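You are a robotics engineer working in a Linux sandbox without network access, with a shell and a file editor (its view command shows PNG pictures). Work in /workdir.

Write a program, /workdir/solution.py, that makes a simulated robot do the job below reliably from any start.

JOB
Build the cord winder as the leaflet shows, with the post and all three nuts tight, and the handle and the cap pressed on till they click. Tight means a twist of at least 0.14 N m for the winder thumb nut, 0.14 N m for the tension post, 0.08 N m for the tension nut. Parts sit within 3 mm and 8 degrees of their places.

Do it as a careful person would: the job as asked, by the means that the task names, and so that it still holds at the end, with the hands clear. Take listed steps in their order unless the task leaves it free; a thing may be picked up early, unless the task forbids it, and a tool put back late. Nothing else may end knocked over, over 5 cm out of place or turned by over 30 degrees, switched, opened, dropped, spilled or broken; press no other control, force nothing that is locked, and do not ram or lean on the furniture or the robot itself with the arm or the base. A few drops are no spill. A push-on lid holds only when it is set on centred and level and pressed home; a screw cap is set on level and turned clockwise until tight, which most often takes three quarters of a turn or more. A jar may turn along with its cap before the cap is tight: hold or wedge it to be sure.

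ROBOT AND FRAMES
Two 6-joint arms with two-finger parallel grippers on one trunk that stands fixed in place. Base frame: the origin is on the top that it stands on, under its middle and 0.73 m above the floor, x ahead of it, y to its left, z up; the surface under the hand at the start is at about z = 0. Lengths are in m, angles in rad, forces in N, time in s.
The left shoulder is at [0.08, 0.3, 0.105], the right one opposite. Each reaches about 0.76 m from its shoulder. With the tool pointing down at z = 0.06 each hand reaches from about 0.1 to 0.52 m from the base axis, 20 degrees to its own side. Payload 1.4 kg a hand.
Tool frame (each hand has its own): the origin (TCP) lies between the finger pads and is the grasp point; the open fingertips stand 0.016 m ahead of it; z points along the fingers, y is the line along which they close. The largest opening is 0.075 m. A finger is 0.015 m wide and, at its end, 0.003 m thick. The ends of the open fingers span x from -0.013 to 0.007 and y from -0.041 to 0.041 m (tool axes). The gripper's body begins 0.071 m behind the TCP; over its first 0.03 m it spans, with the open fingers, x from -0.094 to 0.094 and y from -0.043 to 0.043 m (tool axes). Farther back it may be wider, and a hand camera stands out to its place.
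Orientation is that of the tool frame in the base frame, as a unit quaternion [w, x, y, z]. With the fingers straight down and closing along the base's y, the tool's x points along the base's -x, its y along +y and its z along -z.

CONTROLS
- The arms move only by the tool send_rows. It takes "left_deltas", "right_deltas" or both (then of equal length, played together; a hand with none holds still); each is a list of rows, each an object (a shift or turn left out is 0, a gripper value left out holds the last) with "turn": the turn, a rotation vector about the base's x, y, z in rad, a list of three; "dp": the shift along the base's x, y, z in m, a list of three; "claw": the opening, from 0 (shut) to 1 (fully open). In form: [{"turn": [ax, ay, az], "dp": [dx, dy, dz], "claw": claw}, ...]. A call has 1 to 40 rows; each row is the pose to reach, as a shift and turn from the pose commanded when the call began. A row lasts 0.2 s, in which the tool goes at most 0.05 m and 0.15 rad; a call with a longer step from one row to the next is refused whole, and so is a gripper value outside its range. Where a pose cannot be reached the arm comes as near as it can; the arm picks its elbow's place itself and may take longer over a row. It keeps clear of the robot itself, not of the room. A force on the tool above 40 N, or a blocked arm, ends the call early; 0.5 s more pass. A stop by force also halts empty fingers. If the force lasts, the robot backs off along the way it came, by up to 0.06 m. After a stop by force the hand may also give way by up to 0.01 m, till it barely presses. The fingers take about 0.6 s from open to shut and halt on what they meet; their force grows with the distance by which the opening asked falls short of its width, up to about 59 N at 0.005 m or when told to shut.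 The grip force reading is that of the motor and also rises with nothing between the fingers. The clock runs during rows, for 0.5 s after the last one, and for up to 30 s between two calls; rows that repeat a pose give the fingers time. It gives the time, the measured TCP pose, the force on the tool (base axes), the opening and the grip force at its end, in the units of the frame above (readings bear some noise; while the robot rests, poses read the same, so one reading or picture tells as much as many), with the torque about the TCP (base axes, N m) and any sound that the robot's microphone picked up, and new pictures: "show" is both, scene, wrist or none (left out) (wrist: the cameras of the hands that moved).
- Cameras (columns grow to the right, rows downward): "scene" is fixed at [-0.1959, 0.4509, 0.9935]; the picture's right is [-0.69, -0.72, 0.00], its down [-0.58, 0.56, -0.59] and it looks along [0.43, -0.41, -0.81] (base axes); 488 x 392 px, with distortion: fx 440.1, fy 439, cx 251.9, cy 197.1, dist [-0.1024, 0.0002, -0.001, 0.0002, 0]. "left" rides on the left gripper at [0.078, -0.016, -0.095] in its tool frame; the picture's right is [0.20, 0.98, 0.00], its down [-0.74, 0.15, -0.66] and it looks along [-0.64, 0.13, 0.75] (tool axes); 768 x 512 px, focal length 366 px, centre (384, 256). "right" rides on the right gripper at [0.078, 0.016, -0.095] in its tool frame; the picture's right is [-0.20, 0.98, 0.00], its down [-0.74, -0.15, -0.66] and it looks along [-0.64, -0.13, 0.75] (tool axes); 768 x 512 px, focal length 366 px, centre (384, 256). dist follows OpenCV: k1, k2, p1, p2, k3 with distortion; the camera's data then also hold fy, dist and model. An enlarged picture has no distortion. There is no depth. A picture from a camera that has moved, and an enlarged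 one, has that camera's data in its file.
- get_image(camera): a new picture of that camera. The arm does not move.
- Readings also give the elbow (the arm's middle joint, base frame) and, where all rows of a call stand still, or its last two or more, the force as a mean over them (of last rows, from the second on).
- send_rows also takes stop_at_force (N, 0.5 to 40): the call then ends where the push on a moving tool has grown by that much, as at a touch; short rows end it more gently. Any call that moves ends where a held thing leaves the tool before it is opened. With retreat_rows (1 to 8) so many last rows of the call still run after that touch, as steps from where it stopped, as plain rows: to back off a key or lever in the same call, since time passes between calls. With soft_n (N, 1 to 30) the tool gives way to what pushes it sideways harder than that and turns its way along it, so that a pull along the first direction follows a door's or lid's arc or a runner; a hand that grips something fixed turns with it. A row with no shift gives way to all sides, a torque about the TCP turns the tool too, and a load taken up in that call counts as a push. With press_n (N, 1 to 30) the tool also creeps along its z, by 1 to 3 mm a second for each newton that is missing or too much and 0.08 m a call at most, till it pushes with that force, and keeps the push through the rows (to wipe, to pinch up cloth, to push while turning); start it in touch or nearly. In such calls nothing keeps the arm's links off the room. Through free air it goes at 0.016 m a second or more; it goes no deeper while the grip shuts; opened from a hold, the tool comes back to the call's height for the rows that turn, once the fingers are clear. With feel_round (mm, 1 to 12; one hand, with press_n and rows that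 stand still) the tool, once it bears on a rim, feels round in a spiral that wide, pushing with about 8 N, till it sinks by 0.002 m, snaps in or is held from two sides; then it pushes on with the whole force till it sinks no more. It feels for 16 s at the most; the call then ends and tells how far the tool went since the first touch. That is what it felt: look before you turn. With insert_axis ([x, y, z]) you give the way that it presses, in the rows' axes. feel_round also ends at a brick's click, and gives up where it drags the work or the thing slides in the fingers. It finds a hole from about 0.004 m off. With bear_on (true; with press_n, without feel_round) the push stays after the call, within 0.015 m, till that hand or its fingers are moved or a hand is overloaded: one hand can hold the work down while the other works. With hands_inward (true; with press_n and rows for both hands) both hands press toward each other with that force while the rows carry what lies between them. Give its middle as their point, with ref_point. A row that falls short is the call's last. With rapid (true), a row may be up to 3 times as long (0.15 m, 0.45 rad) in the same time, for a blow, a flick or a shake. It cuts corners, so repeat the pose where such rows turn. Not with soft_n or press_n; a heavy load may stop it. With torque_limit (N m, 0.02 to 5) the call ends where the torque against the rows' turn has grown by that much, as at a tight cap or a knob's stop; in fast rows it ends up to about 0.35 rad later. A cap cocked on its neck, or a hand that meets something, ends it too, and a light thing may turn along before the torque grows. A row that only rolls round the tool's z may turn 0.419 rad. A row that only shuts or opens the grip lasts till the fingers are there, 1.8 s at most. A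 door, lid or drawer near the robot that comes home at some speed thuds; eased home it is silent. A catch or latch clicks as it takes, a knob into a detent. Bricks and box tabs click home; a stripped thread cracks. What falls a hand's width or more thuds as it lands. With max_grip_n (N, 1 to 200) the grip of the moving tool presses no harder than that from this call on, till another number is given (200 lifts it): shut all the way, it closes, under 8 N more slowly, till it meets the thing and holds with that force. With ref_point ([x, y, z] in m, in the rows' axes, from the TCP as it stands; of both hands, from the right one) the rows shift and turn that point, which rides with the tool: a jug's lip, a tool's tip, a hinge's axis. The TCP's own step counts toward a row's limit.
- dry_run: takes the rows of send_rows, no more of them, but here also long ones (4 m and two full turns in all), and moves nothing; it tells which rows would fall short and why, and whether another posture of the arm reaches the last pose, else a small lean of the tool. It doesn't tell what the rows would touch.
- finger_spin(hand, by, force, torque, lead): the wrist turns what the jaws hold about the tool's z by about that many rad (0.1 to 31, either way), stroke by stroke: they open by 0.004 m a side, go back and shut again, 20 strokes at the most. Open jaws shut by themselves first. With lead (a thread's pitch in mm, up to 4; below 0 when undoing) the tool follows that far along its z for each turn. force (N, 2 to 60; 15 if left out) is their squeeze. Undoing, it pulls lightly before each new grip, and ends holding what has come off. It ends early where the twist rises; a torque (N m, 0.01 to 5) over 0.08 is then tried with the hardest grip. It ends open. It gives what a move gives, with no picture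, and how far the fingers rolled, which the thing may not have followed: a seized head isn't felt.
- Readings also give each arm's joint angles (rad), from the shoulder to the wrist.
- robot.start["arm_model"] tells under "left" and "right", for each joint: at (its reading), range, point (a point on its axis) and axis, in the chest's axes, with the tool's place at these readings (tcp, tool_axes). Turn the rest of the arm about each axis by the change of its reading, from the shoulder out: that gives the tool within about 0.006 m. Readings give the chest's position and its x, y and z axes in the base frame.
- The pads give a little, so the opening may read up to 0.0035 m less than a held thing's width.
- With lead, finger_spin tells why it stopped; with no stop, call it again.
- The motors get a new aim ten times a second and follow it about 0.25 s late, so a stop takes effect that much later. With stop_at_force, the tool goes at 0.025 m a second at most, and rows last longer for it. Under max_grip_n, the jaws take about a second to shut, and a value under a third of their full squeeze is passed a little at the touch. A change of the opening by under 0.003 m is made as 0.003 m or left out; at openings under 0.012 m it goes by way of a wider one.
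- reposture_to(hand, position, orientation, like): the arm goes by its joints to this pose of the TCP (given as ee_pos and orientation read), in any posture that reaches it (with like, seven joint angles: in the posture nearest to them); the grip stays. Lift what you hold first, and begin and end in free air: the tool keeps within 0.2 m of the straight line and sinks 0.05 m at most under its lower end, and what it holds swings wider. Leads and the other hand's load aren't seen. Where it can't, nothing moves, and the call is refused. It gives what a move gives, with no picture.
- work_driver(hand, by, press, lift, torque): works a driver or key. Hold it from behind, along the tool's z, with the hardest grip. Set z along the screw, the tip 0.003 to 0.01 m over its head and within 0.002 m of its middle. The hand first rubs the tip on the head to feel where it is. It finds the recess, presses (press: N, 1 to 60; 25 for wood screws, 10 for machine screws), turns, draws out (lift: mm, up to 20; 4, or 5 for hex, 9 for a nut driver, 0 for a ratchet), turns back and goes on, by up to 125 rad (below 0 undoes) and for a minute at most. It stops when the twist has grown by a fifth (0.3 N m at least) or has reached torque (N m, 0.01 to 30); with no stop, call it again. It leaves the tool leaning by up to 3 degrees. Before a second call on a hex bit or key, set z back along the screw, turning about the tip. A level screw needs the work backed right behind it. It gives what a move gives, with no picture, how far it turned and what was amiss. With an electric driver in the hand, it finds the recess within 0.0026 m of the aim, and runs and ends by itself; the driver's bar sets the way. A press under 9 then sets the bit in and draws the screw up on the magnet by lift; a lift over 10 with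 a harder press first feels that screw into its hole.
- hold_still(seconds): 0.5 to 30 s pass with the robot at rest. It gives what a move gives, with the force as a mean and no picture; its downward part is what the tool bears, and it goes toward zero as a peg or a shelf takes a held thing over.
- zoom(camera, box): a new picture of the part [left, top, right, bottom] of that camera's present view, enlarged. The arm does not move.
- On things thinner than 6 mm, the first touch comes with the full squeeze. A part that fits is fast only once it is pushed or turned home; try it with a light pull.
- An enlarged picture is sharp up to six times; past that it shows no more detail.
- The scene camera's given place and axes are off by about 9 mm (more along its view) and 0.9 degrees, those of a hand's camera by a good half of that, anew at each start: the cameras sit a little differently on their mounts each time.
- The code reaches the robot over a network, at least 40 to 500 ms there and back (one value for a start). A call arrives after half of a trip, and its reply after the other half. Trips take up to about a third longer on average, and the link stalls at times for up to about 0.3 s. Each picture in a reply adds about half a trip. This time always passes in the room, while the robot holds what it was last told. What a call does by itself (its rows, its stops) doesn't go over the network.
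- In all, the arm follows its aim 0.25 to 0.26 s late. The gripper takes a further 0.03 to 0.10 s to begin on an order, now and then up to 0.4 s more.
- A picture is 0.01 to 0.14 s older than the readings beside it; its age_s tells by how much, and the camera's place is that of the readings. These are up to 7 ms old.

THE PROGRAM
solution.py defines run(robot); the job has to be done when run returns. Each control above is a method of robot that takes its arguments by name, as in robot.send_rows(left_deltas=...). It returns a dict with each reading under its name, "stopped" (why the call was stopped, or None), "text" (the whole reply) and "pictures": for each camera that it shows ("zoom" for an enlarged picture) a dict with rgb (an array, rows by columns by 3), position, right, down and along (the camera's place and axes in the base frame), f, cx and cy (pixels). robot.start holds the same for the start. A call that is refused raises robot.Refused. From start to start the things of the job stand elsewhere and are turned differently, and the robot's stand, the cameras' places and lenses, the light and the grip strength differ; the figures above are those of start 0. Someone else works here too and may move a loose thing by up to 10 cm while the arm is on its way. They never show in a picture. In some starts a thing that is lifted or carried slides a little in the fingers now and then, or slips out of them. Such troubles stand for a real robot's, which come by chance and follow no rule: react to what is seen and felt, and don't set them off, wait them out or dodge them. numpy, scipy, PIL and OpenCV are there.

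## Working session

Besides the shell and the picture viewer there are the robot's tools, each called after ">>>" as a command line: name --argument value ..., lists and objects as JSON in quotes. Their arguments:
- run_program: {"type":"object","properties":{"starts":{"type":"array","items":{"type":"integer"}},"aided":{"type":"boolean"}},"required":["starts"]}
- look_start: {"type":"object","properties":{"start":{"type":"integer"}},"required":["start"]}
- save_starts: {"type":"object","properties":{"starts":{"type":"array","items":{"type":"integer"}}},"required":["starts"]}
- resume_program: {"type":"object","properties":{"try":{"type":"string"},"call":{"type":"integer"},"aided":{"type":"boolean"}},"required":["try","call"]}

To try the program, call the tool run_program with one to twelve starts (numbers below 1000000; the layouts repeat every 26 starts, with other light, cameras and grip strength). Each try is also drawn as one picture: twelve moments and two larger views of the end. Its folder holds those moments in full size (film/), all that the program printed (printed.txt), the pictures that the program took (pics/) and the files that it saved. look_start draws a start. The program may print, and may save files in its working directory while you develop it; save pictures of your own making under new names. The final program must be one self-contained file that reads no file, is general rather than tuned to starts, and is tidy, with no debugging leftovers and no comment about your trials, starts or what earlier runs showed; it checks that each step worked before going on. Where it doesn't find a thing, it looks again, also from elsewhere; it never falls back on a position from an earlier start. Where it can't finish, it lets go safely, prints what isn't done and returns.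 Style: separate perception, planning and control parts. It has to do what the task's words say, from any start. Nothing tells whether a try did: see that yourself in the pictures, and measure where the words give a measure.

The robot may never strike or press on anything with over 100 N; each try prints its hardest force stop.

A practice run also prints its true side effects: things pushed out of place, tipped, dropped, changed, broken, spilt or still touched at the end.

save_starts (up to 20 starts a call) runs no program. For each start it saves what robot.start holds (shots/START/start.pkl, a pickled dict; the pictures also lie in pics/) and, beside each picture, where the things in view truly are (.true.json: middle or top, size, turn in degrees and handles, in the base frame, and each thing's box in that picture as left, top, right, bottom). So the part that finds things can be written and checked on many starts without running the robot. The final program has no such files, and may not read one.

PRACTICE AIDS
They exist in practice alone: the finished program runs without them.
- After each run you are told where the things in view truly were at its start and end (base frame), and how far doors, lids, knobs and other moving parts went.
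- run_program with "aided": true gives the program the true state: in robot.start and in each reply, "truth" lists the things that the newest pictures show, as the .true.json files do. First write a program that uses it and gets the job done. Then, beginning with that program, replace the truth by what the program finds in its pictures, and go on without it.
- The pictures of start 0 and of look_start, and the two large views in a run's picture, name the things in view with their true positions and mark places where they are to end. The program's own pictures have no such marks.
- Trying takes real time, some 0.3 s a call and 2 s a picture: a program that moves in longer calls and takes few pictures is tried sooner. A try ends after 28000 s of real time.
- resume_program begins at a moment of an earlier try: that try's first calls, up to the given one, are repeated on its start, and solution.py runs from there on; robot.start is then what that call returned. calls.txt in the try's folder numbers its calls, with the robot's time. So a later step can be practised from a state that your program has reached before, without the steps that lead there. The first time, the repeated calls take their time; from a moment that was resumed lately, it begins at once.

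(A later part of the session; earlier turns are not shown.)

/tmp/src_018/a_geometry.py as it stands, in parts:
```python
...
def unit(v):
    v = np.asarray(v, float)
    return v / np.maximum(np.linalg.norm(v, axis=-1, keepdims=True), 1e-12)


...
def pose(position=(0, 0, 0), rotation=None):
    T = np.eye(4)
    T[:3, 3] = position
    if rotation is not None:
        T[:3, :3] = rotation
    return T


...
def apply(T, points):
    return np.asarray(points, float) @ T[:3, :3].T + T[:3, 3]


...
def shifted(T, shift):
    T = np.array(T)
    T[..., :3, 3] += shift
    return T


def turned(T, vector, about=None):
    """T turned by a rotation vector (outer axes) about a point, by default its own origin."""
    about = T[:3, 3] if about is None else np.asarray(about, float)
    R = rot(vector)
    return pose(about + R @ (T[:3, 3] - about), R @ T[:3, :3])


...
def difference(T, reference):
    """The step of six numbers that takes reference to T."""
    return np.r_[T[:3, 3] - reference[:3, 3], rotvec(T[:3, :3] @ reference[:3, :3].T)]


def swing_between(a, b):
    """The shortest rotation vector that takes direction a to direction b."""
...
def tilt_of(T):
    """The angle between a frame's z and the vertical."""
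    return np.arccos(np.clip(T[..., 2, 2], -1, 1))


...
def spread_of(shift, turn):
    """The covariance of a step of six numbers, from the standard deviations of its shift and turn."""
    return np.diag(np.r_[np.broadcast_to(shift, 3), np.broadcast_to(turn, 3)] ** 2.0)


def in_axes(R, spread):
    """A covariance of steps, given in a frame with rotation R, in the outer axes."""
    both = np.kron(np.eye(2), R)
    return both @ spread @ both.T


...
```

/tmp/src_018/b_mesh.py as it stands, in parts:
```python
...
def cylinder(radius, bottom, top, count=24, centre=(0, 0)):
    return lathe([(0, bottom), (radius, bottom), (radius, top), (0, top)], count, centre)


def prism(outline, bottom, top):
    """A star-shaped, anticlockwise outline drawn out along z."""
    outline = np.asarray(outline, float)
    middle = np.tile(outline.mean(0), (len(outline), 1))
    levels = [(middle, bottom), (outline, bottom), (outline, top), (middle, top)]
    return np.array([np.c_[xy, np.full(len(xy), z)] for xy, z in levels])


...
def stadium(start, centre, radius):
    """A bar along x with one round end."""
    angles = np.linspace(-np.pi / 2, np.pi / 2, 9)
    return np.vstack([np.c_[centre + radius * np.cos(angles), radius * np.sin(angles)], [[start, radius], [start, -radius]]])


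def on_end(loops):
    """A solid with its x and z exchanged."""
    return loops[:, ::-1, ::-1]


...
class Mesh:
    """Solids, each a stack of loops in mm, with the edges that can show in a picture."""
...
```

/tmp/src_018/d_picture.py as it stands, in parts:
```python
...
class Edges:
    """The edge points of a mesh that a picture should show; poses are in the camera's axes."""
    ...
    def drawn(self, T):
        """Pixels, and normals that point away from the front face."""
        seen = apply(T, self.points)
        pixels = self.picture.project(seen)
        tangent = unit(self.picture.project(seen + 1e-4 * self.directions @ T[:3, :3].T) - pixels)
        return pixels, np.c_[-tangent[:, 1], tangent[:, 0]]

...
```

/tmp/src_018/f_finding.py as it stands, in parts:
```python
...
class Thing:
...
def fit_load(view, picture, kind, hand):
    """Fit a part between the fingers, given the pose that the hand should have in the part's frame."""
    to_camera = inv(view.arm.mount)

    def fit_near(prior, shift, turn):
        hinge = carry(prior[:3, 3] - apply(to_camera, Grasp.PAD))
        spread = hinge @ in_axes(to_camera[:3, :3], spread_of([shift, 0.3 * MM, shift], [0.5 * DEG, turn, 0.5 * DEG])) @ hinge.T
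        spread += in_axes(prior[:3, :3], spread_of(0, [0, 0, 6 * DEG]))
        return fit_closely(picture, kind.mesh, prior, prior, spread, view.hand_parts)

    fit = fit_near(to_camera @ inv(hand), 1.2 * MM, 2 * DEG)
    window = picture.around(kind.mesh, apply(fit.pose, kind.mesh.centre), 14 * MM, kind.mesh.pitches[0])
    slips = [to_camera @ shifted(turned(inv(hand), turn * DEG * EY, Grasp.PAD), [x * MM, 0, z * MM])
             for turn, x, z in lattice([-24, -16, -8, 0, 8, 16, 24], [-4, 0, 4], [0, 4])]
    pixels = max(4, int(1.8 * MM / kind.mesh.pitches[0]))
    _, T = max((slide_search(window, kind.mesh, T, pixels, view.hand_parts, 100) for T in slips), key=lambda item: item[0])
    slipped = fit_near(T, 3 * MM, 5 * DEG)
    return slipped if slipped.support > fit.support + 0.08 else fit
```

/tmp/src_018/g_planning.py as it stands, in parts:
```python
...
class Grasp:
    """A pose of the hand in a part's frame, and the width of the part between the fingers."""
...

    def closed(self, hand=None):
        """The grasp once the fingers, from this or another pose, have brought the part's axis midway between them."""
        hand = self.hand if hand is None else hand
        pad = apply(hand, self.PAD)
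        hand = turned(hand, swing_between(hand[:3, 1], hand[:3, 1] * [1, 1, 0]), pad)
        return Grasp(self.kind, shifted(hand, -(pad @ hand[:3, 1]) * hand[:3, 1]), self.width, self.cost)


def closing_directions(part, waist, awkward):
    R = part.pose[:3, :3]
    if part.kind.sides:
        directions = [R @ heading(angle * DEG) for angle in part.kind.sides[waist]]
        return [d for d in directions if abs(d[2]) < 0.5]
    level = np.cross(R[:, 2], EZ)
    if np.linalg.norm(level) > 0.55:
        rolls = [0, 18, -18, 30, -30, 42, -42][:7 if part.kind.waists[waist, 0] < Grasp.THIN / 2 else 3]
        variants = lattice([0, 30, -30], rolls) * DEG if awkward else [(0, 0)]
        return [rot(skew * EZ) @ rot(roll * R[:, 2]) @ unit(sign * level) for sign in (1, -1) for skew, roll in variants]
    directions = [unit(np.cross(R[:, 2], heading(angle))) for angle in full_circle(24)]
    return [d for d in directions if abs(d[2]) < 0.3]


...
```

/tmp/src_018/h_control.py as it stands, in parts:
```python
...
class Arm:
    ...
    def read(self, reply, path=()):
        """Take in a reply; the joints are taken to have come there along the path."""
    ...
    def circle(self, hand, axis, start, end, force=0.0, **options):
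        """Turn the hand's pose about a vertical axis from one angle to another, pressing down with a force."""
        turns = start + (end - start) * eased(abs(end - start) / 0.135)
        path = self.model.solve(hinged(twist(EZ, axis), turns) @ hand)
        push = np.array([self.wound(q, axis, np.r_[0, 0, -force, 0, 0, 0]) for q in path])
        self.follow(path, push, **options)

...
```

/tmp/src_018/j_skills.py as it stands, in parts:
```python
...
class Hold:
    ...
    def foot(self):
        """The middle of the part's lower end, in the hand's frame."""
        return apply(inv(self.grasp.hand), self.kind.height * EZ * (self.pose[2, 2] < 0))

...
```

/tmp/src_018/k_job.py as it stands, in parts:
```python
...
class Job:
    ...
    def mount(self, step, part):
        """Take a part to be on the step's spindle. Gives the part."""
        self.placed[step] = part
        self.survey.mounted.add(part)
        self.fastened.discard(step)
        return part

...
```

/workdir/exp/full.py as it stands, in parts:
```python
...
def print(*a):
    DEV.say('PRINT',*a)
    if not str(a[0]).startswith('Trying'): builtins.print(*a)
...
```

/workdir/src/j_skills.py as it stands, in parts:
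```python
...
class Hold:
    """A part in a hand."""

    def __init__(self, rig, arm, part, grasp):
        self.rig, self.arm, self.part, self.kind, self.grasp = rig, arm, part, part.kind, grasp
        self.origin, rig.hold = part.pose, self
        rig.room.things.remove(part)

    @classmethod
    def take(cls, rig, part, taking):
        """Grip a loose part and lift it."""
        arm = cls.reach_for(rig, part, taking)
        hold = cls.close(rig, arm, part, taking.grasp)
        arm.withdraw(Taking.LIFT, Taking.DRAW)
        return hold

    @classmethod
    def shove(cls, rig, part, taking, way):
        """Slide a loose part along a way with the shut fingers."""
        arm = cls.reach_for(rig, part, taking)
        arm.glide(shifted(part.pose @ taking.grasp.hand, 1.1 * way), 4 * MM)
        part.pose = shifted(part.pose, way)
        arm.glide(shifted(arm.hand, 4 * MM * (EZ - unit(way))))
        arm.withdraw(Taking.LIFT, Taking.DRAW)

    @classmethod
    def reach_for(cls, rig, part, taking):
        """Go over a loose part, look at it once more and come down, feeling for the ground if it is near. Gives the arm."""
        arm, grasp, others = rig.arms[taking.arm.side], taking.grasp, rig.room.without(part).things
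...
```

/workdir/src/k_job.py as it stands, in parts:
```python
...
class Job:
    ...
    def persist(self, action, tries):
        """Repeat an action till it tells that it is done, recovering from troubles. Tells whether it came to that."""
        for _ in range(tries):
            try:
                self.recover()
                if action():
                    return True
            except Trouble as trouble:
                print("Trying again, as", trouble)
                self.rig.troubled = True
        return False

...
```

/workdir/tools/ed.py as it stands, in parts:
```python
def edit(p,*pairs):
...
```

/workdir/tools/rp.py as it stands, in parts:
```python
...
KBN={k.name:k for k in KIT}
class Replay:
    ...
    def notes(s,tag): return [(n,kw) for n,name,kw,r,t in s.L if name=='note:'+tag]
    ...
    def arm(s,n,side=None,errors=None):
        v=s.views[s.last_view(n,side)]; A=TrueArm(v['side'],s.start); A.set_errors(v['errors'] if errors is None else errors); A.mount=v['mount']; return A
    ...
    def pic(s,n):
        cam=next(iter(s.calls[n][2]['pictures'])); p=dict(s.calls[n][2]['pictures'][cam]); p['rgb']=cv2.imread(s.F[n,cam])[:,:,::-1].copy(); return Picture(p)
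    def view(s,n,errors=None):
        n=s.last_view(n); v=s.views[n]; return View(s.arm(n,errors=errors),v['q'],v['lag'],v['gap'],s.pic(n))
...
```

```bash
cd /workdir && for r in runs/017_* runs/018_*; do echo "== $r"; sed -n '/STEP cord guide/,/STEP tension nut/p' $r/log.txt | grep "load sup\|hover\|PRINT\|gate\|plan" | awk '/gate/{g++; next} {if(g) print "     gates x" g; g=0; print} END{if(g) print "     gates x" g}' | cut -c1-130 | sed 's/hover lean \([0-9]*\) gap \([0-9.]*\) \[.*\]/hover \1 \2/; s/Trying again, as//' | head -12 | tr -s ' ' | tr '\n' ';'; echo; done
```

```text
== runs/017_start26
 845 plan 2.8 ('right', 0) ; 855 load sup 0.70 [-0.16 -0.29 0.18 0.15 -0.7 0.23]; 855 hover 1 7.8 true z 54 (est 53.7) tilt 1 yaw -90; gates x2;
== runs/017_start27
 877 plan 4.8 ('right', 45) ; 888 load sup 0.77 [-0.8 -0.31 -0.88 -0.23 0.17 -0.44]; 888 hover 45 7.8 true z 55 (est 55.2) tilt 1 yaw -44; gates x1;
== runs/017_start28
 940 plan 5.5 ('right', 52) ; 950 load sup 0.71 [ 0. -0.5 -1.3 0.3 0.9 -0.2]; 950 hover 53 7.6 true z 53 (est 54.1) tilt 1 yaw -45; gates x1;
== runs/017_start29

== runs/017_start30
 904 plan 2.7 ('right', 8) ; 914 load sup 0.84 [-4.2 -1.8 6.6 1.1 -6.7 7.4]; 914 hover 1 7.8 true z 54 (est 46.7) tilt 0 yaw -90; gates x1; 938 plan inf None ; 938 PRINT the cord guide cannot be taken as it lies; 944 plan 8.5 ('right', 56) ; 956 load sup 0.69 [-0.1 -0.3 1.5 1.3 -1.3 0.8]; 956 hover 55 17.1 true z 53 (est 52.8) tilt 2 yaw -90; gates x6; 992 load sup 0.76 [-0.04 0.14 0.18 -0.77 -0.48 -0.49]; 992 hover 55 17.1 true z 50 (est 50.1) tilt 1 yaw -88;
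== runs/017_start31

== runs/017_start32

== runs/017_start33
 983 plan 5.5 ('right', 52) ; 994 load sup 0.74 [-1.2 -0.3 -1. -0. 0.9 -0.4]; 994 hover 53 7.6 true z 55 (est 55.5) tilt 0 yaw -44; gates x1;
== runs/017_start35

== runs/017_start36

== runs/017_start37
 965 plan 5.5 ('right', 52) ; 975 load sup 0.75 [-0.1 -0.3 -1.5 -0.3 0.9 -0.5]; 975 hover 53 7.6 true z 54 (est 53.6) tilt 1 yaw -44; gates x1;
== runs/017_start38
 889 plan 2.9 ('right', 16) ; 900 load sup 0.71 [-1. -0.5 0.3 0.6 -1.2 1.7]; 900 hover 14 7.8 true z 54 (est 52.7) tilt 0 yaw -91; gates x1;
== runs/018_start52
 878 plan 2.8 ('right', 0) ; 888 load sup 0.85 [-5. -1.8 6.6 0.4 -5.5 6.4]; 888 hover 6 7.8 true z 53 (est 45.4) tilt 1 yaw -90; gates x1; 910 PRINT the fingers did not close on the cord guide; 926 PRINT the fingers did not close on the cord guide; 943 PRINT the fingers did not close on the cord guide; 960 plan 12.7 ('right', 79) layover; 973 load sup 0.80 [-0.6 -0.2 2.3 2.5 1.1 0.6]; 981 plan 7.2 ('right', 45) ; 994 load sup 0.65 [-0.3 -0.2 -0.3 -0.5 -1.4 0.3]; 994 hover 47 16.8 true z 50 (est 51.1) tilt 0 yaw -90;
== runs/018_start53
 830 plan 6.2 ('right', 52) ; 840 load sup 0.71 [-1.6 -1. 1.6 3.1 3.5 3. ]; 840 hover 55 7.6 true z 54 (est 53.4) tilt 1 yaw -46; gates x6; 879 load sup 0.77 [-0.1 0. 0.3 1. -0.3 0.9]; 879 hover 55 7.6 true z 51 (est 50.2) tilt 2 yaw -41; gates x6; 915 load sup 0.75 [-0.08 -0.09 0.12 0.54 -0.16 0.45]; 915 hover 55 7.6 true z 54 (est 53.8) tilt 2 yaw -40; gates x6; 958 load sup 0.71 [-0.04 -0.09 0.04 0.49 0.06 0.33]; 958 hover 55 7.9 true z 54 (est 53.7) tilt 2 yaw -39;
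== runs/018_start55
 834 plan 23.3 ('right', 52) layover; 844 load sup 0.69 [-0.9 -0.4 -1.5 1. 0.8 0.4]; 852 plan 2.8 ('right', 8) ; 862 load sup 0.78 [ 0.35 -0.45 -0.01 0.2 -0.55 -0.38]; 862 hover 7 7.7 true z 55 (est 53.3) tilt 1 yaw 136; gates x2;
== runs/018_start56
 991 plan 2.8 ('right', 8) ;1001 load sup 0.78 [-1.4 -0.3 0.4 0.3 -1.4 0.6];1001 hover 6 7.8 true z 52 (est 51.8) tilt 0 yaw -90; gates x1;
== runs/018_start57

== runs/018_start58
 946 plan 6.3 ('right', 52) ; 957 load sup 0.76 [-5.3 -1.6 3.5 4.3 -6.1 4. ]; 957 hover 46 7.8 true z 56 (est 56.5) tilt 1 yaw -46; gates x6; 989 load sup 0.69 [ 0.82 -0.02 -0.15 -0.07 0.27 -0.07]; 989 hover 46 7.8 true z 50 (est 48.9) tilt 7 yaw -40; gates x6;1028 load sup 0.70 [ 0.57 0.05 -0.57 0.45 0.63 0.56];1028 hover 47 7.8 true z 52 (est 50.6) tilt 7 yaw -39; gates x6;1067 load sup 0.69 [ 0.34 0.04 -0.46 0. 0.75 0.1 ];1067 hover 48 7.8 true z 51 (est 50.5) tilt 7 yaw -39;
== runs/018_start59

== runs/018_start60
 948 plan 2.9 ('right', 8) ; 958 load sup 0.76 [-0.4 -0.1 1.3 0.2 -1. -0.4]; 958 hover 7 7.7 true z 50 (est 50.1) tilt 0 yaw -90; gates x1;
== runs/018_start61
 925 plan 2.8 ('right', 0) ; 935 load sup 0.72 [-1.1 -0.3 0.3 0.1 -0.5 0.4]; 935 hover 1 7.6 true z 54 (est 53.0) tilt 1 yaw -90; gates x2;
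== runs/018_start62

== runs/018_start63
 923 plan 6.3 ('right', 52) ; 934 load sup 0.78 [-0.12 -0.22 0.34 0.34 0.16 -0.17]; 934 hover 52 7.7 true z 53 (est 53.8) tilt 0 yaw -45; gates x2;
== runs/018_start64
1076 plan 3.4 ('right', 16) ;1087 load sup 0.75 [-0.84 -0.34 -0.48 0.12 -0.53 -0.13];1087 hover 15 7.7 true z 54 (est 53.9) tilt 1 yaw -90; gates x1;
```

```bash
cd /workdir && cat tools/pics.py; W=640 C=2 python tools/pics.py 018_start53 a 839 840 1024 1025
```

```text
# usage: pics.py run out n1 n2 ...   montage of the pictures of these calls
import sys; sys.path.insert(0,'/workdir/tools')
import dev,cv2,numpy as np,os
run,out=sys.argv[1:3]; run=run if '/' in run else 'runs/'+run
out='v/'+out+'.png'
if os.path.exists(out): os.remove(out)
F=dev.pic_files(run); ims=[]
W=int(os.environ.get('W',512))
for n in map(int,sys.argv[3:]):
    f=[v for (m,c),v in F.items() if m==n]
    if not f: print('none',n); continue
    im=cv2.resize(cv2.imread(f[0]),(W,W*2//3),interpolation=cv2.INTER_AREA); cv2.putText(im,str(n),(4,16),0,0.55,(0,255,255),2); ims.append(im)
C=int(os.environ.get('C',3))
while len(ims)%C: ims.append(ims[0]*0)
cv2.imwrite(out,np.vstack([np.hstack(ims[i:i+C]) for i in range(0,len(ims),C)]))
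```

```bash
cd /workdir && cat src/d_picture.py | sed -n 60,215p
```

```text
        """Lightness, redness and warmth of each pixel, as logarithms."""
        return cv2.transform(np.log(cv2.GaussianBlur(self.rgb.astype(np.float32), (0, 0), 0.8) + 5), self.TONES)

    @functools.lru_cache(2)
    def gradients(self, blur):
        """The gradients of brightness and two colour differences along columns and rows, in units of the grain."""
        smooth = cv2.GaussianBlur(cv2.transform(self.rgb.astype(np.float32), self.CHANNELS), (0, 0), blur)
        dx, dy = (cv2.Sobel(smooth, cv2.CV_32F, *order, scale=1 / 8) for order in ((1, 0), (0, 1)))
        grain = np.median(np.abs(dx[::4, ::4]), axis=(0, 1)) * 1.5 + 0.15 / blur
        return dx / grain, dy / grain

    @functools.lru_cache(1)
    def edge_maps(self):
        """For eight directions of the normal, how surely each pixel lies on such an edge."""
        dx, dy = self.gradients(1.0)
        xx, xy, yy = (np.einsum("ijk,ijk->ij", a, b) for a, b in ((dx, dx), (dx, dy), (dy, dy)))
        sure = 1 / (xx + yy + 25) / (xx + yy + 1e-6)
        return [sure * np.maximum((xx - yy) * np.float32(np.cos(a)) + 2 * xy * np.float32(np.sin(a)), 0) ** 2 for a in full_circle(8)]

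    def edge_strength(self, pixels, normals, blur):
        """How strong an edge with the given normal is at each of the pixels (rows: normals)."""
        dx, dy = (sample(g, pixels) for g in self.gradients(blur))
        nx, ny = normals.astype(np.float32).T[:, :, None, None]
        across = np.sqrt(((dx * nx + dy * ny) ** 2).sum(-1))
        along = np.sqrt(((dx * ny - dy * nx) ** 2).sum(-1))
        return np.maximum(across - along, 0)


class Shine:
    """A window in which bright wires, some pixels wide, take the place of edges."""

    def __init__(self, window, width):
        self.f, self.project, self.rays, self.contains = window.f, window.project, window.rays, window.contains
        sheen = np.log(window.rgb + np.float32(5)) @ np.float32([0, -0.45, 1])
        near, far = (cv2.GaussianBlur(sheen, (0, 0), share * width) for share in (0.2, 1.3))
        self.shine = cv2.GaussianBlur(np.tanh((near - far) / 0.08), (0, 0), 0.2 * width)

    def edge_maps(self):
        return [self.shine] * 8

    def edge_strength(self, pixels, *_):
        return 12 * np.maximum(sample(self.shine, pixels), 0)


def sample(image, pixels):
    pixels = np.ascontiguousarray(pixels, np.float32)
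    flat = pixels.ndim == 2
    values = cv2.remap(image, pixels[None] if flat else pixels, None, cv2.INTER_LINEAR, borderMode=cv2.BORDER_REPLICATE)
    return values[0] if flat else values


def direction_bins(normals):
    return np.round(azimuth(normals) * 8 / np.pi).astype(int) % 8


class Edges:
    """The edge points of a mesh that a picture should show; poses are in the camera's axes."""

    def __init__(self, picture, mesh, T, others=(), count=400):
        eye = inv(T)[:3, 3]
        points, directions, spacing = mesh.edge_points(eye, count)
        seen = apply(T, points)
        keep = ~mesh.hides(eye, points)
        self.unhidden = max(keep.sum(), 1)
        keep &= (seen[:, 2] > 0.02) & picture.contains(picture.project(seen), 3)
        for other, place in others:
            back = inv(place)
            keep[keep] = ~other.hides(back[:3, 3], apply(back, seen[keep]))
        self.keep = keep
        self.picture, self.mesh = picture, mesh
        self.points, self.directions, self.length = points[keep], directions[keep], spacing * keep.sum()

    def __len__(self):
        return len(self.points)

    def drawn(self, T):
        """Pixels, and normals that point away from the front face."""
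        seen = apply(T, self.points)
        pixels = self.picture.project(seen)
        tangent = unit(self.picture.project(seen + 1e-4 * self.directions @ T[:3, :3].T) - pixels)
        return pixels, np.c_[-tangent[:, 1], tangent[:, 0]]

    def jacobian(self, T, normals):
        """How each point moves along its normal with a step of the pose."""
        seen = apply(T, self.points)
        pull = np.c_[normals, -np.einsum("ij,ij->i", normals, seen[:, :2]) / seen[:, 2]] * self.picture.f / seen[:, 2:]
        return np.hstack([pull, np.cross(seen - T[:3, 3], pull)])

    def search(self, T, reach):
        """For each point the offset to the likeliest edge along its normal, and how sure that edge is."""
        pixels, normals = self.drawn(T)
        blur = 1.0 if reach < 7 else 1.6
        spacing = max(0.5, reach / 16)
        steps = np.arange(-reach - spacing, reach + 1.5 * spacing, spacing)
        strength = self.picture.edge_strength(pixels[:, None] + steps[:, None] * normals[:, None], normals, blur)
        before, middle, after = strength[:, :-2], strength[:, 1:-1], strength[:, 2:]
        merit = (middle > before) * (middle >= after) * np.log1p((middle / 3) ** 2) * np.exp(-1.5 * (steps[1:-1] / reach) ** 2)
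        rows, best = np.arange(len(pixels)), merit.argmax(1)
        before, middle, after = before[rows, best], middle[rows, best], after[rows, best]
        offsets = steps[1 + best] + spacing * np.clip(0.5 * (after - before) / np.maximum(2 * middle - before - after, 1e-6), -0.5, 0.5)
        sureness = (merit[rows, best] > 0) * middle ** 3 / (middle ** 3 + 4 ** 3)
        return offsets, sureness, normals


class Fit:
    """A mesh's pose in the camera's axes, with the information that the picture gave.

    support: the share of its edges that were found; visible: the share of them that is in view.
    evidence: the length of the edges found, less that of the edges missed, by which rival fits are compared."""

    def __init__(self, T, information, support, visible, length):
        self.pose, self.information, self.support, self.visible = T, information, support, visible
        self.evidence = (support - 0.33) * length


def fit_edges(picture, mesh, T, prior, spread, others=(), reaches=(10, 6, 4, 2.5, 2), count=400):
    """Refine the pose T. The prior pose holds with the covariance spread (of a step of six numbers)."""
    firmness = np.linalg.inv(spread)
    edges = None
    for turn, reach in enumerate(reaches):
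        if turn % 2 == 0:
            edges = Edges(picture, mesh, T, others, count)
        if len(edges) < 8:
            return Fit(T, np.zeros((6, 6)), 0.0, 0.0, 0.0)
        offsets, sureness, normals = edges.search(T, reach)
        J = edges.jacobian(T, normals)
        scale, away, step = max(0.3 * reach, 0.6), difference(T, prior), np.zeros(6)
        worth = min(1.0, 40 / len(edges)) / scale ** 2
        for _ in range(5):
            agreement = sureness / (1 + ((offsets - J @ step) / scale) ** 2) ** 1.5
            information = (J.T * agreement) @ J * worth
            step = np.linalg.solve(information + firmness, J.T @ (agreement * offsets) * worth - firmness @ away)
        T = nudged(T, step)
    support = (sureness * (np.abs(offsets - J @ step) < 1.2)).mean()
    return Fit(T, information, support, len(edges) / edges.unhidden, edges.length)


def slide_search(picture, mesh, T, radius, others=(), count=160):
    """Slide the mesh's edges over the picture by up to radius pixels. Gives the best score and its pose."""
    return max((slide(picture, mesh, each, radius, others, count) for each in T @ mesh.phases), key=lambda item: item[0])


def slide(picture, mesh, T, radius, others, count):
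    edges = Edges(picture, mesh, T, others, count)
    if len(edges) < 12:
        return 0.0, T
    pixels, normals = edges.drawn(T)
    maps, side = picture.edge_maps(), 2 * radius + 1
    score = np.zeros((side, side), np.float32)
    for (u, v), k in zip(np.round(pixels).astype(int) - radius, direction_bins(normals)):
        patch = maps[k][max(v, 0):v + side, max(u, 0):u + side]
        score[max(-v, 0):, max(-u, 0):][:patch.shape[0], :patch.shape[1]] += patch
    _, best, _, place = cv2.minMaxLoc(score)
    middle = apply(T, mesh.centre)
    aim = picture.rays(picture.project(middle) + np.array(place) - radius)
    return best / len(edges), turned(T, swing_between(middle, aim), about=np.zeros(3))
```

View /workdir/v/a.png

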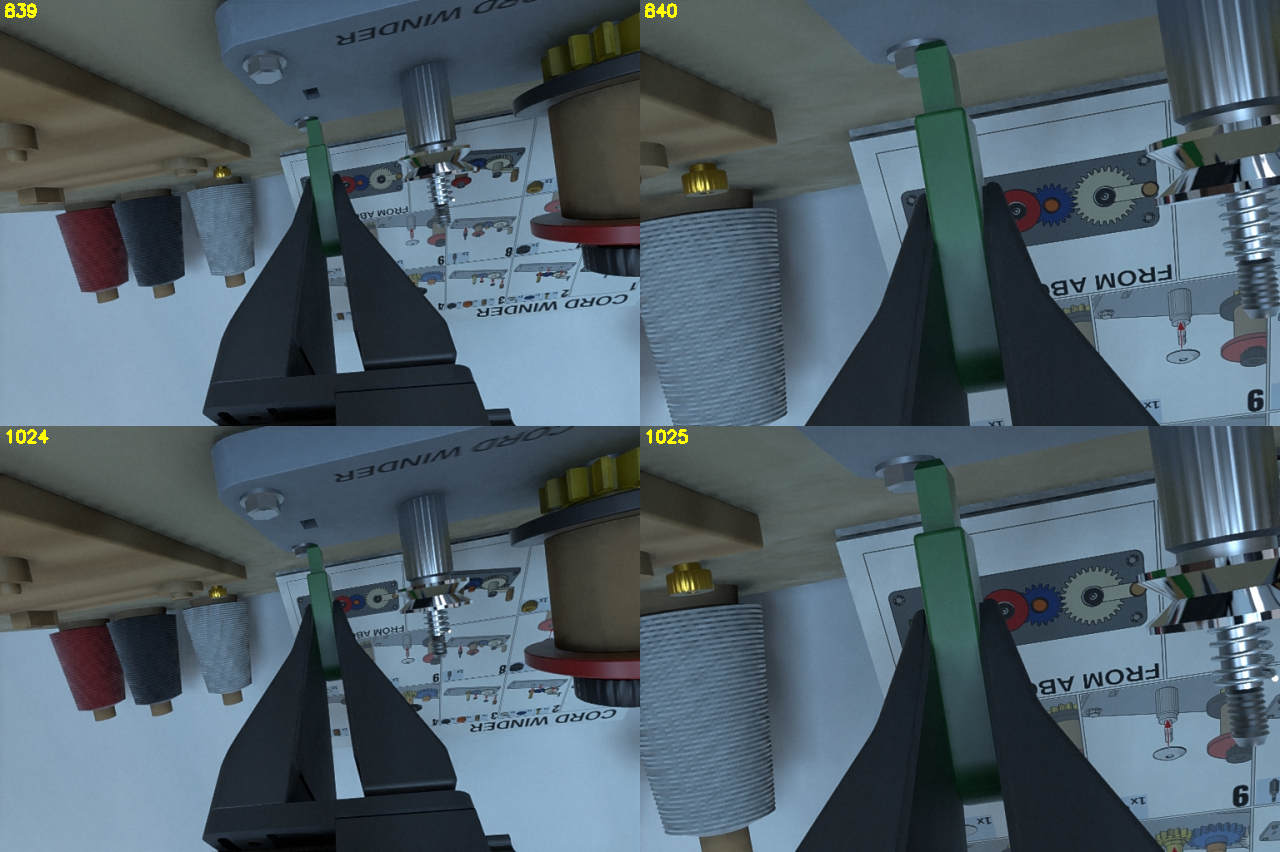

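```bash
cd /workdir && cat > tools/t19.py <<'E'
# replay load fits of one kind
exec(open('/workdir/tools/rp.py').read())
kind=KBN[sys.argv[1]]
for pat in sys.argv[2:]:
  for run in sorted(glob.glob('/workdir/runs/%s*'%pat)):
    R=Replay(run); last=-99
    for n,kw in R.notes('load'):
        if kw['kind']!=kind.name: continue
        fresh=abs(kw['hand'][2,1])<1e-6
        if not fresh: continue
        v=R.view(kw['view']); U=np.array([1e3]*3+[1/DEG]*3)
        f=fit_load(v,R.pic(n),kind,kw['hand']); foot=lambda T:(kw['hand']@v.arm.mount@T)
        print(run[-11:],n,'lean %3.0f w %2.0f'%(180-tilt_of(kw['hand'])/DEG,v.gap*1e3),'old %.2f'%kw['fit'][1],difference(foot(kw['fit'][0]),np.eye(4))*U,'new %.2f'%f.support,difference(foot(f.pose),np.eye(4))*U)
E
cat > /tmp/e3.py <<'E'
exec(open('/workdir/tools/ed.py').read())
edit('f_finding.py',
 ("        spread += in_axes(prior[:3, :3], spread_of(0, [0, 0, 6 * DEG]))\n","        spread += in_axes(prior[:3, :3], spread_of(0, [0, 0, 6 * DEG * (kind is not GUIDE)]))\n"),
 ("    slipped = fit_near(T, 3 * MM, 5 * DEG)\n","    slipped = fit_near(to_camera @ inv(Grasp.centred(inv(view.arm.mount @ T))), 3 * MM, 5 * DEG)\n"))
edit('g_planning.py',
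 (('    def closed(self, hand=None):','def closing_directions'),'''    @classmethod
    def centred(cls, hand):
        """The hand's pose once the fingers have brought the part's axis midway between them."""
        pad = apply(hand, cls.PAD)
        hand = turned(hand, swing_between(hand[:3, 1], hand[:3, 1] * [1, 1, 0]), pad)
        return shifted(hand, -(pad @ hand[:3, 1]) * hand[:3, 1])

    def closed(self, hand=None):
        """The grasp once the fingers have closed from this or another pose."""
        return Grasp(self.kind, self.centred(self.hand if hand is None else hand), self.width, self.cost)


'''))
E
python /tmp/e3.py; python tools/t19.py "cord guide" 017 018 | tr -s ' '; grep -n "def stadium\|def prism\|def on_end\|def box\|def cylinder\|def lathe" -A8 src/b_mesh.py | head -70
```

```text
017_start26 855 lean 1 w 8 old 0.70 [-0.3 -0.2 -0.2 -0.7 0.1 -0.2] new 0.71 [-0.3 -0.2 -0.2 -0.7 0.1 -0. ]
017_start27 888 lean 45 w 8 old 0.77 [-0.3 0.1 1.2 0.2 0.1 0.5] new 0.76 [-0.3 0.1 1.2 0.2 0.1 0.1]
017_start28 950 lean 52 w 8 old 0.71 [-0.5 1.1 0.8 0.9 0.3 -0.2] new 0.71 [-0.5 1. 0.8 0.8 0.3 -0. ]
017_start30 914 lean 8 w 8 old 0.84 [ 1.8 5.1 -6. 6.7 -0. -7.5] new 0.71 [ 0.3 0.5 0.1 0.6 -0. -0.1]
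017_start30 956 lean 57 w 17 old 0.69 [ 1.3 -0.3 -0.7 -0. -1.3 -1.5] new 0.69 [ 1.3 -0.3 -0.7 -0. -1.2 -0.1]
017_start33 994 lean 52 w 8 old 0.74 [-0.3 0.1 1.6 0.9 0.3 0.3] new 0.75 [-0.3 0.1 1.6 0.8 0.3 0.1]
017_start36 489 lean 52 w 7 old 0.63 [-0.9 1. -0.6 0.6 0.6 -2.8] new 0.51 [-0.7 0.9 -0.5 0.2 0.2 -0.3]
017_start37 975 lean 52 w 8 old 0.75 [ 0.3 -1.2 1. -0.9 -0.2 0.6] new 0.75 [ 0.3 -1.3 1. -0.9 -0.2 0.1]
017_start38 900 lean 16 w 8 old 0.71 [ 0.5 1. -0. 1.2 -0.1 -1.8] new 0.72 [ 0.3 1.1 -0.1 1.1 -0.1 -0.1]
018_start52 888 lean 0 w 8 old 0.85 [-1.8 -5. -6.6 -5.6 0.4 -6.4] new 0.71 [-0.4 -1. 0. -0.4 0.3 -0.1]
018_start52 973 lean 79 w 17 old 0.80 [ 2.4 -0.2 0.1 0.1 1.1 -2.6] new 0.78 [ 2.7 -0.2 0.1 0. 0.9 -0.1]
018_start52 994 lean 45 w 17 old 0.65 [-0.4 0.2 0. -0.1 1.4 -0.6] new 0.64 [-0.4 0.2 -0.1 -0.1 1.4 -0. ]
018_start52 1094 lean 24 w 17 old 0.83 [-13.6 1.7 2. 0.6 14.6 0.7] new 0.79 [-14.4 -0.1 2.3 -0. 15.6 0.2]
018_start52 1223 lean 16 w 17 old 0.67 [ 0.2 0.1 -0.5 -0.1 -2. -0.6] new 0.66 [ 0.2 0.1 -0.4 -0.1 -2. 0. ]
018_start53 840 lean 52 w 8 old 0.71 [-1. -2.2 0.3 3.5 -0.4 -4.3] new 0.61 [-0.2 -0.3 1.1 0.7 0.1 -0.1]
018_start53 1025 lean 54 w 8 old 0.66 [-0.8 -2.2 -0.7 1.1 -0. -4.7] new 0.67 [-0.1 -0.2 -0.7 3.2 0.1 -0.2]
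018_start53 1167 lean 54 w 8 old 0.58 [-0.5 0.1 0.4 0.1 0.3 -4.9] new 0.67 [-0.1 -2.1 -0.2 1.5 0.1 -0.2]
018_start53 1342 lean 54 w 8 old 0.68 [ 0.9 3.5 -1.3 2. -0.3 -4.7] new 0.65 [ 0.2 2. -1.1 -1.5 -0.2 -0.4]
018_start55 844 lean 52 w 17 old 0.69 [ 0.7 0.4 1.6 0.3 -0.8 -1. ] new 0.68 [ 0.7 0.4 1.6 0.3 -0.8 -0. ]
018_start55 862 lean 8 w 8 old 0.78 [-0.5 0.3 -0. -0.6 0.3 0.4] new 0.77 [-0.5 0.4 0. -0.6 0.3 0. ]
018_start56 1001 lean 8 w 8 old 0.78 [-0.3 -1.4 -0.2 -1.4 0.3 -0.6] new 0.81 [-0.2 -1.6 -0.4 -1.4 0.1 -0.1]
018_start58 957 lean 52 w 8 old 0.76 [-1.6 -6. 2.1 -6.1 -0.5 -5.9] new 0.67 [-0.3 0.2 1.8 0.5 0.3 -0.1]
018_start58 1133 lean 54 w 8 old 0.66 [-0.2 -0.3 -0.7 0.8 0.3 -1.1] new 0.65 [-0.2 -0.7 -0.7 0.8 0.2 -0.2]
018_start60 958 lean 8 w 8 old 0.76 [ 0.1 0.6 -1.2 1. -0.2 0.3] new 0.77 [ 0.2 0.6 -1.2 1. -0.2 0. ]
018_start61 935 lean 0 w 8 old 0.72 [-0.3 -1.1 -0.3 -0.5 0.1 -0.4] new 0.73 [-0.2 -1.2 -0.3 -0.5 0.1 -0.1]
018_start62 539 lean 52 w 8 old 0.69 [-0.1 -0.6 0.3 -0. -0. 0.6] new 0.69 [-0.1 -0.4 0.3 0.2 -0. 0.2]
018_start63 934 lean 52 w 8 old 0.78 [ 0.2 0.3 -0.1 -0.2 -0.3 -0.2] new 0.78 [ 0.2 0.5 -0.1 -0. -0.4 -0.1]
018_start64 1087 lean 16 w 8 old 0.75 [-0.3 -0.7 0.7 -0.5 0.1 0.1] new 0.77 [-0.3 -0.6 0.7 -0.4 0.1 0. ]
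13:def lathe(profile, count=32, centre=(0, 0)):
14-    """A solid of revolution. Its (radius, z) profile runs outward along the bottom, up, and back in."""
15-    evened = 2 / (1 + np.cos(np.pi / count)) if count > 6 else 1
16-    return np.array([ring(np.asarray(r) * evened, z, count, centre) for r, z in profile])
17-
18-
19:def cylinder(radius, bottom, top, count=24, centre=(0, 0)):
20-    return lathe([(0, bottom), (radius, bottom), (radius, top), (0, top)], count, centre)
21-
22-
23:def prism(outline, bottom, top):
24-    """A star-shaped, anticlockwise outline drawn out along z."""
25-    outline = np.asarray(outline, float)
26-    middle = np.tile(outline.mean(0), (len(outline), 1))
27-    levels = [(middle, bottom), (outline, bottom), (outline, top), (middle, top)]
28-    return np.array([np.c_[xy, np.full(len(xy), z)] for xy, z in levels])
29-
30-
31-def rounded_box(x0, x1, y0, y1, radius=0.0):
--
39:def box(x0, x1, y0, y1, bottom, top):
40-    return prism(rounded_box(x0, x1, y0, y1), bottom, top)
41-
42-
43-def tube(inner, outer, bottom, top, count=32):
44-    return lathe([(inner, bottom), (outer, bottom), (outer, top), (inner, top)], count)
45-
46-
47:def stadium(start, centre, radius):
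48-    """A bar along x with one round end."""
49-    angles = np.linspace(-np.pi / 2, np.pi / 2, 9)
50-    return np.vstack([np.c_[centre + radius * np.cos(angles), radius * np.sin(angles)], [[start, radius], [start, -radius]]])
51-
52-
53:def on_end(loops):
54-    """A solid with its x and z exchanged."""
55-    return loops[:, ::-1, ::-1]
56-
57-
58-def hexagon(across_flats, count=36):
59-    """The radii of a hexagon that has a corner on x."""
60-    return across_flats / 2 / np.cos(wrap(full_circle(count) + np.pi / 6, np.pi / 3))
61-
```

```bash
cd /workdir && sed -n 62,130p src/b_mesh.py; cat > tools/ov.py <<'E'
def overlay(pic,mesh,T,others=(),count=900,scale=1):
    im=cv2.resize(pic.rgb[:,:,::-1],None,fx=scale,fy=scale,interpolation=cv2.INTER_CUBIC); im=np.clip(im*(230./np.percentile(im,99)),0,255).astype(np.uint8)
    e=Edges(pic,mesh,T,others,count)
    for p in e.drawn(T)[0]: cv2.circle(im,tuple(np.round((p+0.5)*scale-0.5).astype(int).tolist()),1,(0,0,255),-1)
    return im
E
cat > /tmp/t.py <<'E'
exec(open('/workdir/tools/rp.py').read()); exec(open('/workdir/tools/ov.py').read())
ims=[]
for run,n in (('018_start53',1025),('018_start52',888),('018_start52',994)):
    R=Replay(run); kw=dict(R.notes('load'))[n]; v=R.view(kw['view']); f=fit_load(v,R.pic(n),GUIDE,kw['hand'])
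    im=overlay(R.pic(n),GUIDE.mesh,f.pose,v.hand_parts,400,2); ims.append(im[:,540:1000])
cv2.imwrite('v/a.png',np.hstack(ims))
E
python /tmp/t.py
```

```text
def blocks_of(loops):
    """Upright boxes with rounded corners that hold a solid, each as its middle, half sizes and corner radius."""
    level = np.ptp(loops[..., 2], axis=1).max() < 1e-6
    slabs = [loops[i:i + 2] for i in range(len(loops) - 1) if loops[i + 1, 0, 2] > loops[i, 0, 2]] if level else [loops]
    for slab in slabs:
        low, high = slab.min((0, 1)), slab.max((0, 1))
        middle, half = (low + high) / 2, (high - low) / 2
        is_round = np.linalg.norm(slab[..., :2] - middle[:2], axis=-1).max() < 1.05 * half[:2].max()
        yield np.r_[middle, half, half[:2].min() if is_round else 0] * MM


def gear_outline(teeth, pitch_radius):
    """Teeth given by their half widths at three radii, the first tooth along x."""
    flank = np.array([(pitch_radius + rise, half) for rise, half in TOOTH])
    tooth = np.vstack([flank * [1, -1], flank[::-1]])
    return np.vstack([tooth @ rot(EZ * k * 2 * np.pi / teeth)[:2, :2].T for k in range(teeth)])


class Mesh:
    """Solids, each a stack of loops in mm, with the edges that can show in a picture."""

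    wire, phases = 0.0, np.eye(4)[None]

    def __init__(self, *solids, crease=38 * DEG):
        self.solids = solids
        vertices, quads, edges, sides, used = [], [], [], [], 0
        for loops in solids:
            here = used + np.arange(loops.shape[0] * loops.shape[1]).reshape(loops.shape[:2])
            beside, above = np.roll(here, -1, 1), np.roll(here, -1, 0)
            quads.append(np.stack([here, beside, np.roll(beside, -1, 0), above], -1).reshape(-1, 4))
            edges += [np.stack([here, beside], -1), np.stack([above, here], -1)]
            sides += [np.stack([here, np.roll(here, 1, 0)], -1), np.stack([here, np.roll(here, 1, 1)], -1)]
            vertices.append(loops.reshape(-1, 3) * MM)
            used += here.size
        self.vertices, self.quads = np.vstack(vertices), np.vstack(quads)
        corners = self.vertices[self.quads]
        areas = np.cross(corners[:, 2] - corners[:, 0], corners[:, 3] - corners[:, 1])
        self.normals, self.middles = unit(areas), corners.mean(1)
        self.areas = np.linalg.norm(areas, axis=1) / 2
        edges, sides = (np.vstack([a.reshape(-1, 2) for a in group]) for group in (edges, sides))
        real = (self.areas[sides] > 1e-11).all(1)
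        self.edges, self.sides = edges[real], sides[real]
        self.sharp = np.einsum("ij,ij->i", *self.normals[self.sides.T]) < np.cos(crease)
        self.centre = (self.vertices.min(0) + self.vertices.max(0)) / 2
        self.size = np.linalg.norm(self.vertices - self.centre, axis=1).max()
        # The metres to a pixel at which it is searched for, fitted roughly and fitted finely.
        self.pitches = np.clip(self.size / 34, 0.25 * MM, 0.9 * MM) * np.array([1.3, 1, 1 / 2.4])
        self.blocks = [block for loops in solids for block in blocks_of(loops)]

    def distance(self, points):
        """Roughly how far points are from the mesh, below zero inside; bores count as filled."""
        nearest = np.inf
        for block in self.blocks:
            x, y, z = (np.abs(points - block[:3]) - block[3:6] + [block[6], block[6], 0]).T
            side = np.hypot(np.maximum(x, 0), np.maximum(y, 0)) + np.minimum(np.maximum(x, y), 0) - block[6]
            outside = np.hypot(np.maximum(side, 0), np.maximum(z, 0))
            nearest = np.minimum(nearest, outside + np.minimum(np.maximum(side, z), 0))
        return nearest

    def centre_of_mass(self):
        volumes = self.areas * np.einsum("ij,ij->i", self.normals, self.middles)
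        return 0.75 * volumes @ self.middles / volumes.sum()

    def resting_normals(self):
        """The outward normals of the faces of the convex hull on which the mesh can lie, the lowest way first."""
        faces, centre = ConvexHull(self.vertices).equations, self.centre_of_mass()
        heights = -(faces[:, :3] @ centre + faces[:, 3])
        feet = centre + heights[:, None] * faces[:, :3]
```

View /workdir/v/a.png

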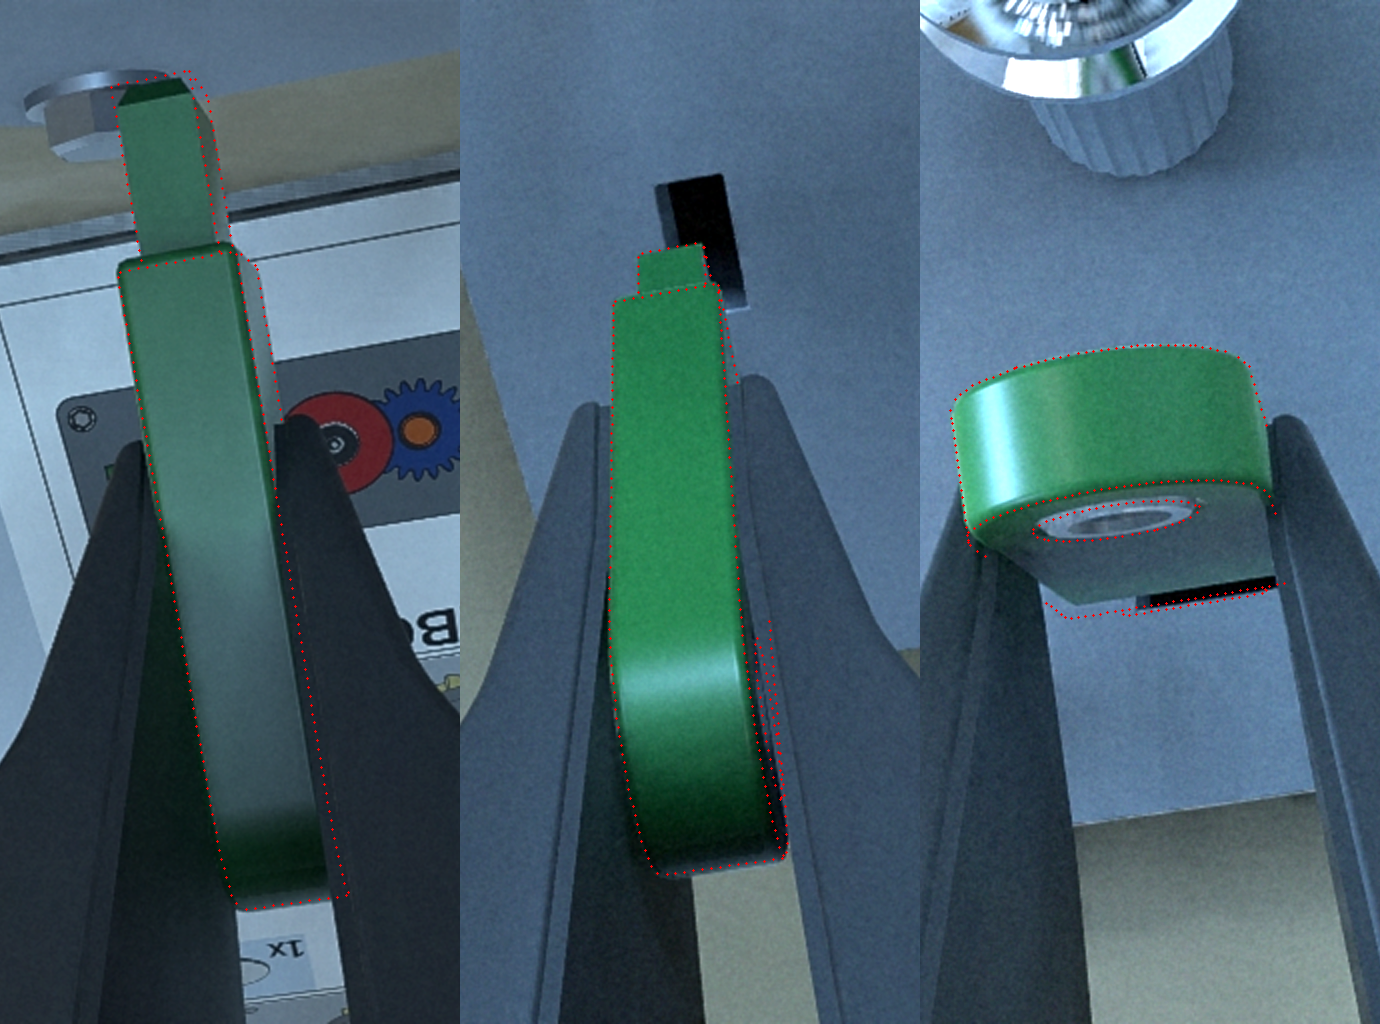

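```bash
cd /workdir && cat > /tmp/t.py <<'E'
exec(open('/workdir/tools/rp.py').read()); exec(open('/workdir/tools/ov.py').read())
D=[]
for run in sorted(glob.glob('/workdir/runs/01[78]*')):
    R=Replay(run)
    for n,kw in R.notes('load'):
        if kw['kind']==GUIDE.name and abs(kw['hand'][2,1])<1e-6 and n!=1094: D.append((R.view(kw['view']),R.pic(n),kw['hand']))
def model(t=3.88,w=9.05,b=0,top=48.2,z0=12,hx=2.6,hy=6,c=0,ch=1.2):
    if b:
        a=np.linspace(0,np.pi/2,4); lv=[(b*(1-np.sin(x)),-t+b*(1-np.cos(x))) for x in a]; lv+=[(i,-z) for i,z in lv[::-1]]
        loops=[np.c_[stadium(z0+i,top,w-i),np.full(11,z)] for i,z in lv]
        body=np.array([np.tile(loops[0].mean(0),(11,1)),*loops,np.tile(loops[-1].mean(0),(11,1))])
    else: body=prism(stadium(z0,top,w),-t,t)
    ten=box(-hx,hx,-hy,hy,ch if c else 0,12.5)
    if c: ten=np.concatenate([box(c-hx,hx-c,c-hy,hy-c,0,1)[:2],ten[1:]])
    return Mesh(on_end(body),on_end(cylinder(4.95,-4.15,4.15,16,(48.9,0))),ten)
U=np.array([1e3]*3+[1/DEG]*3); np.set_printoptions(precision=2)
def test(**k):
    GUIDE.mesh=model(**k); o=[]
    for v,p,h in D:
        f=fit_load(v,p,GUIDE,h); d=difference(h@v.arm.mount@f.pose,np.eye(4))*U; x=unit(h[:3,0]*[1,1,0])
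        o.append([f.support,d[:3]@x,d[:3]@h[:3,1],d[2],d[3:]@h[:3,1]])
    o=np.array(o); print(k,o.mean(0),o.std(0),np.abs(o).max(0),flush=True)
for k in eval(sys.argv[1]): test(**k)
E
(python /tmp/t.py "[{},dict(c=1),dict(c=0.8,ch=1.5),dict(c=1,z0=12.2),dict(c=1,t=3.8,w=8.9)]" & python /tmp/t.py "[dict(c=1,b=0.8,t=4,w=9),dict(c=1,b=0.6,t=4,w=9,top=48.5),dict(c=1,b=0.8,t=4,w=9,top=49),dict(c=1,b=1,t=4,w=9.1,top=48.2)]"; wait)
```

```text
{'c': 1, 'b': 0.8, 't': 4, 'w': 9} [ 0.76 -0.01 -0.27  0.15  0.45] [0.07 0.92 0.16 0.81 0.84] [0.9  2.51 0.87 1.77 2.54]
{} [ 0.7  -0.46 -0.27  0.14  0.2 ] [0.06 0.94 0.13 0.81 1.09] [0.81 2.69 0.66 1.8  3.21]
{'c': 1, 'b': 0.6, 't': 4, 'w': 9, 'top': 48.5} [ 0.76 -0.19 -0.29  0.    0.37] [0.07 0.93 0.16 0.8  0.91] [0.88 2.66 0.86 1.59 2.49]
{'c': 1} [ 0.71 -0.17 -0.22  0.08  0.33] [0.08 1.09 0.15 0.81 0.75] [0.86 4.49 0.68 1.77 2.34]
{'c': 0.8, 'ch': 1.5} [ 0.71 -0.07 -0.21  0.1   0.37] [0.08 0.87 0.14 0.79 0.79] [0.81 2.81 0.62 1.74 2.42]
{'c': 1, 'b': 0.8, 't': 4, 'w': 9, 'top': 49} [ 0.76 -0.65 -0.35 -0.19 -0.06] [0.07 1.42 0.18 0.77 1.06] [0.88 4.87 0.84 1.62 2.47]
{'c': 1, 'z0': 12.2} [ 0.72 -0.28 -0.23  0.05  0.3 ] [0.07 1.16 0.13 0.81 0.71] [0.85 4.52 0.66 1.72 2.38]
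{'c': 1, 'b': 1, 't': 4, 'w': 9.1, 'top': 48.2} [ 0.76 -0.17 -0.28  0.13  0.22] [0.07 1.37 0.18 0.79 1.01] [0.89 6.08 0.86 1.73 2.59]
{'c': 1, 't': 3.8, 'w': 8.9} [ 0.72  0.12 -0.18  0.26  0.25] [0.08 0.74 0.15 0.75 0.77] [0.83 1.61 0.62 1.84 2.45]
```

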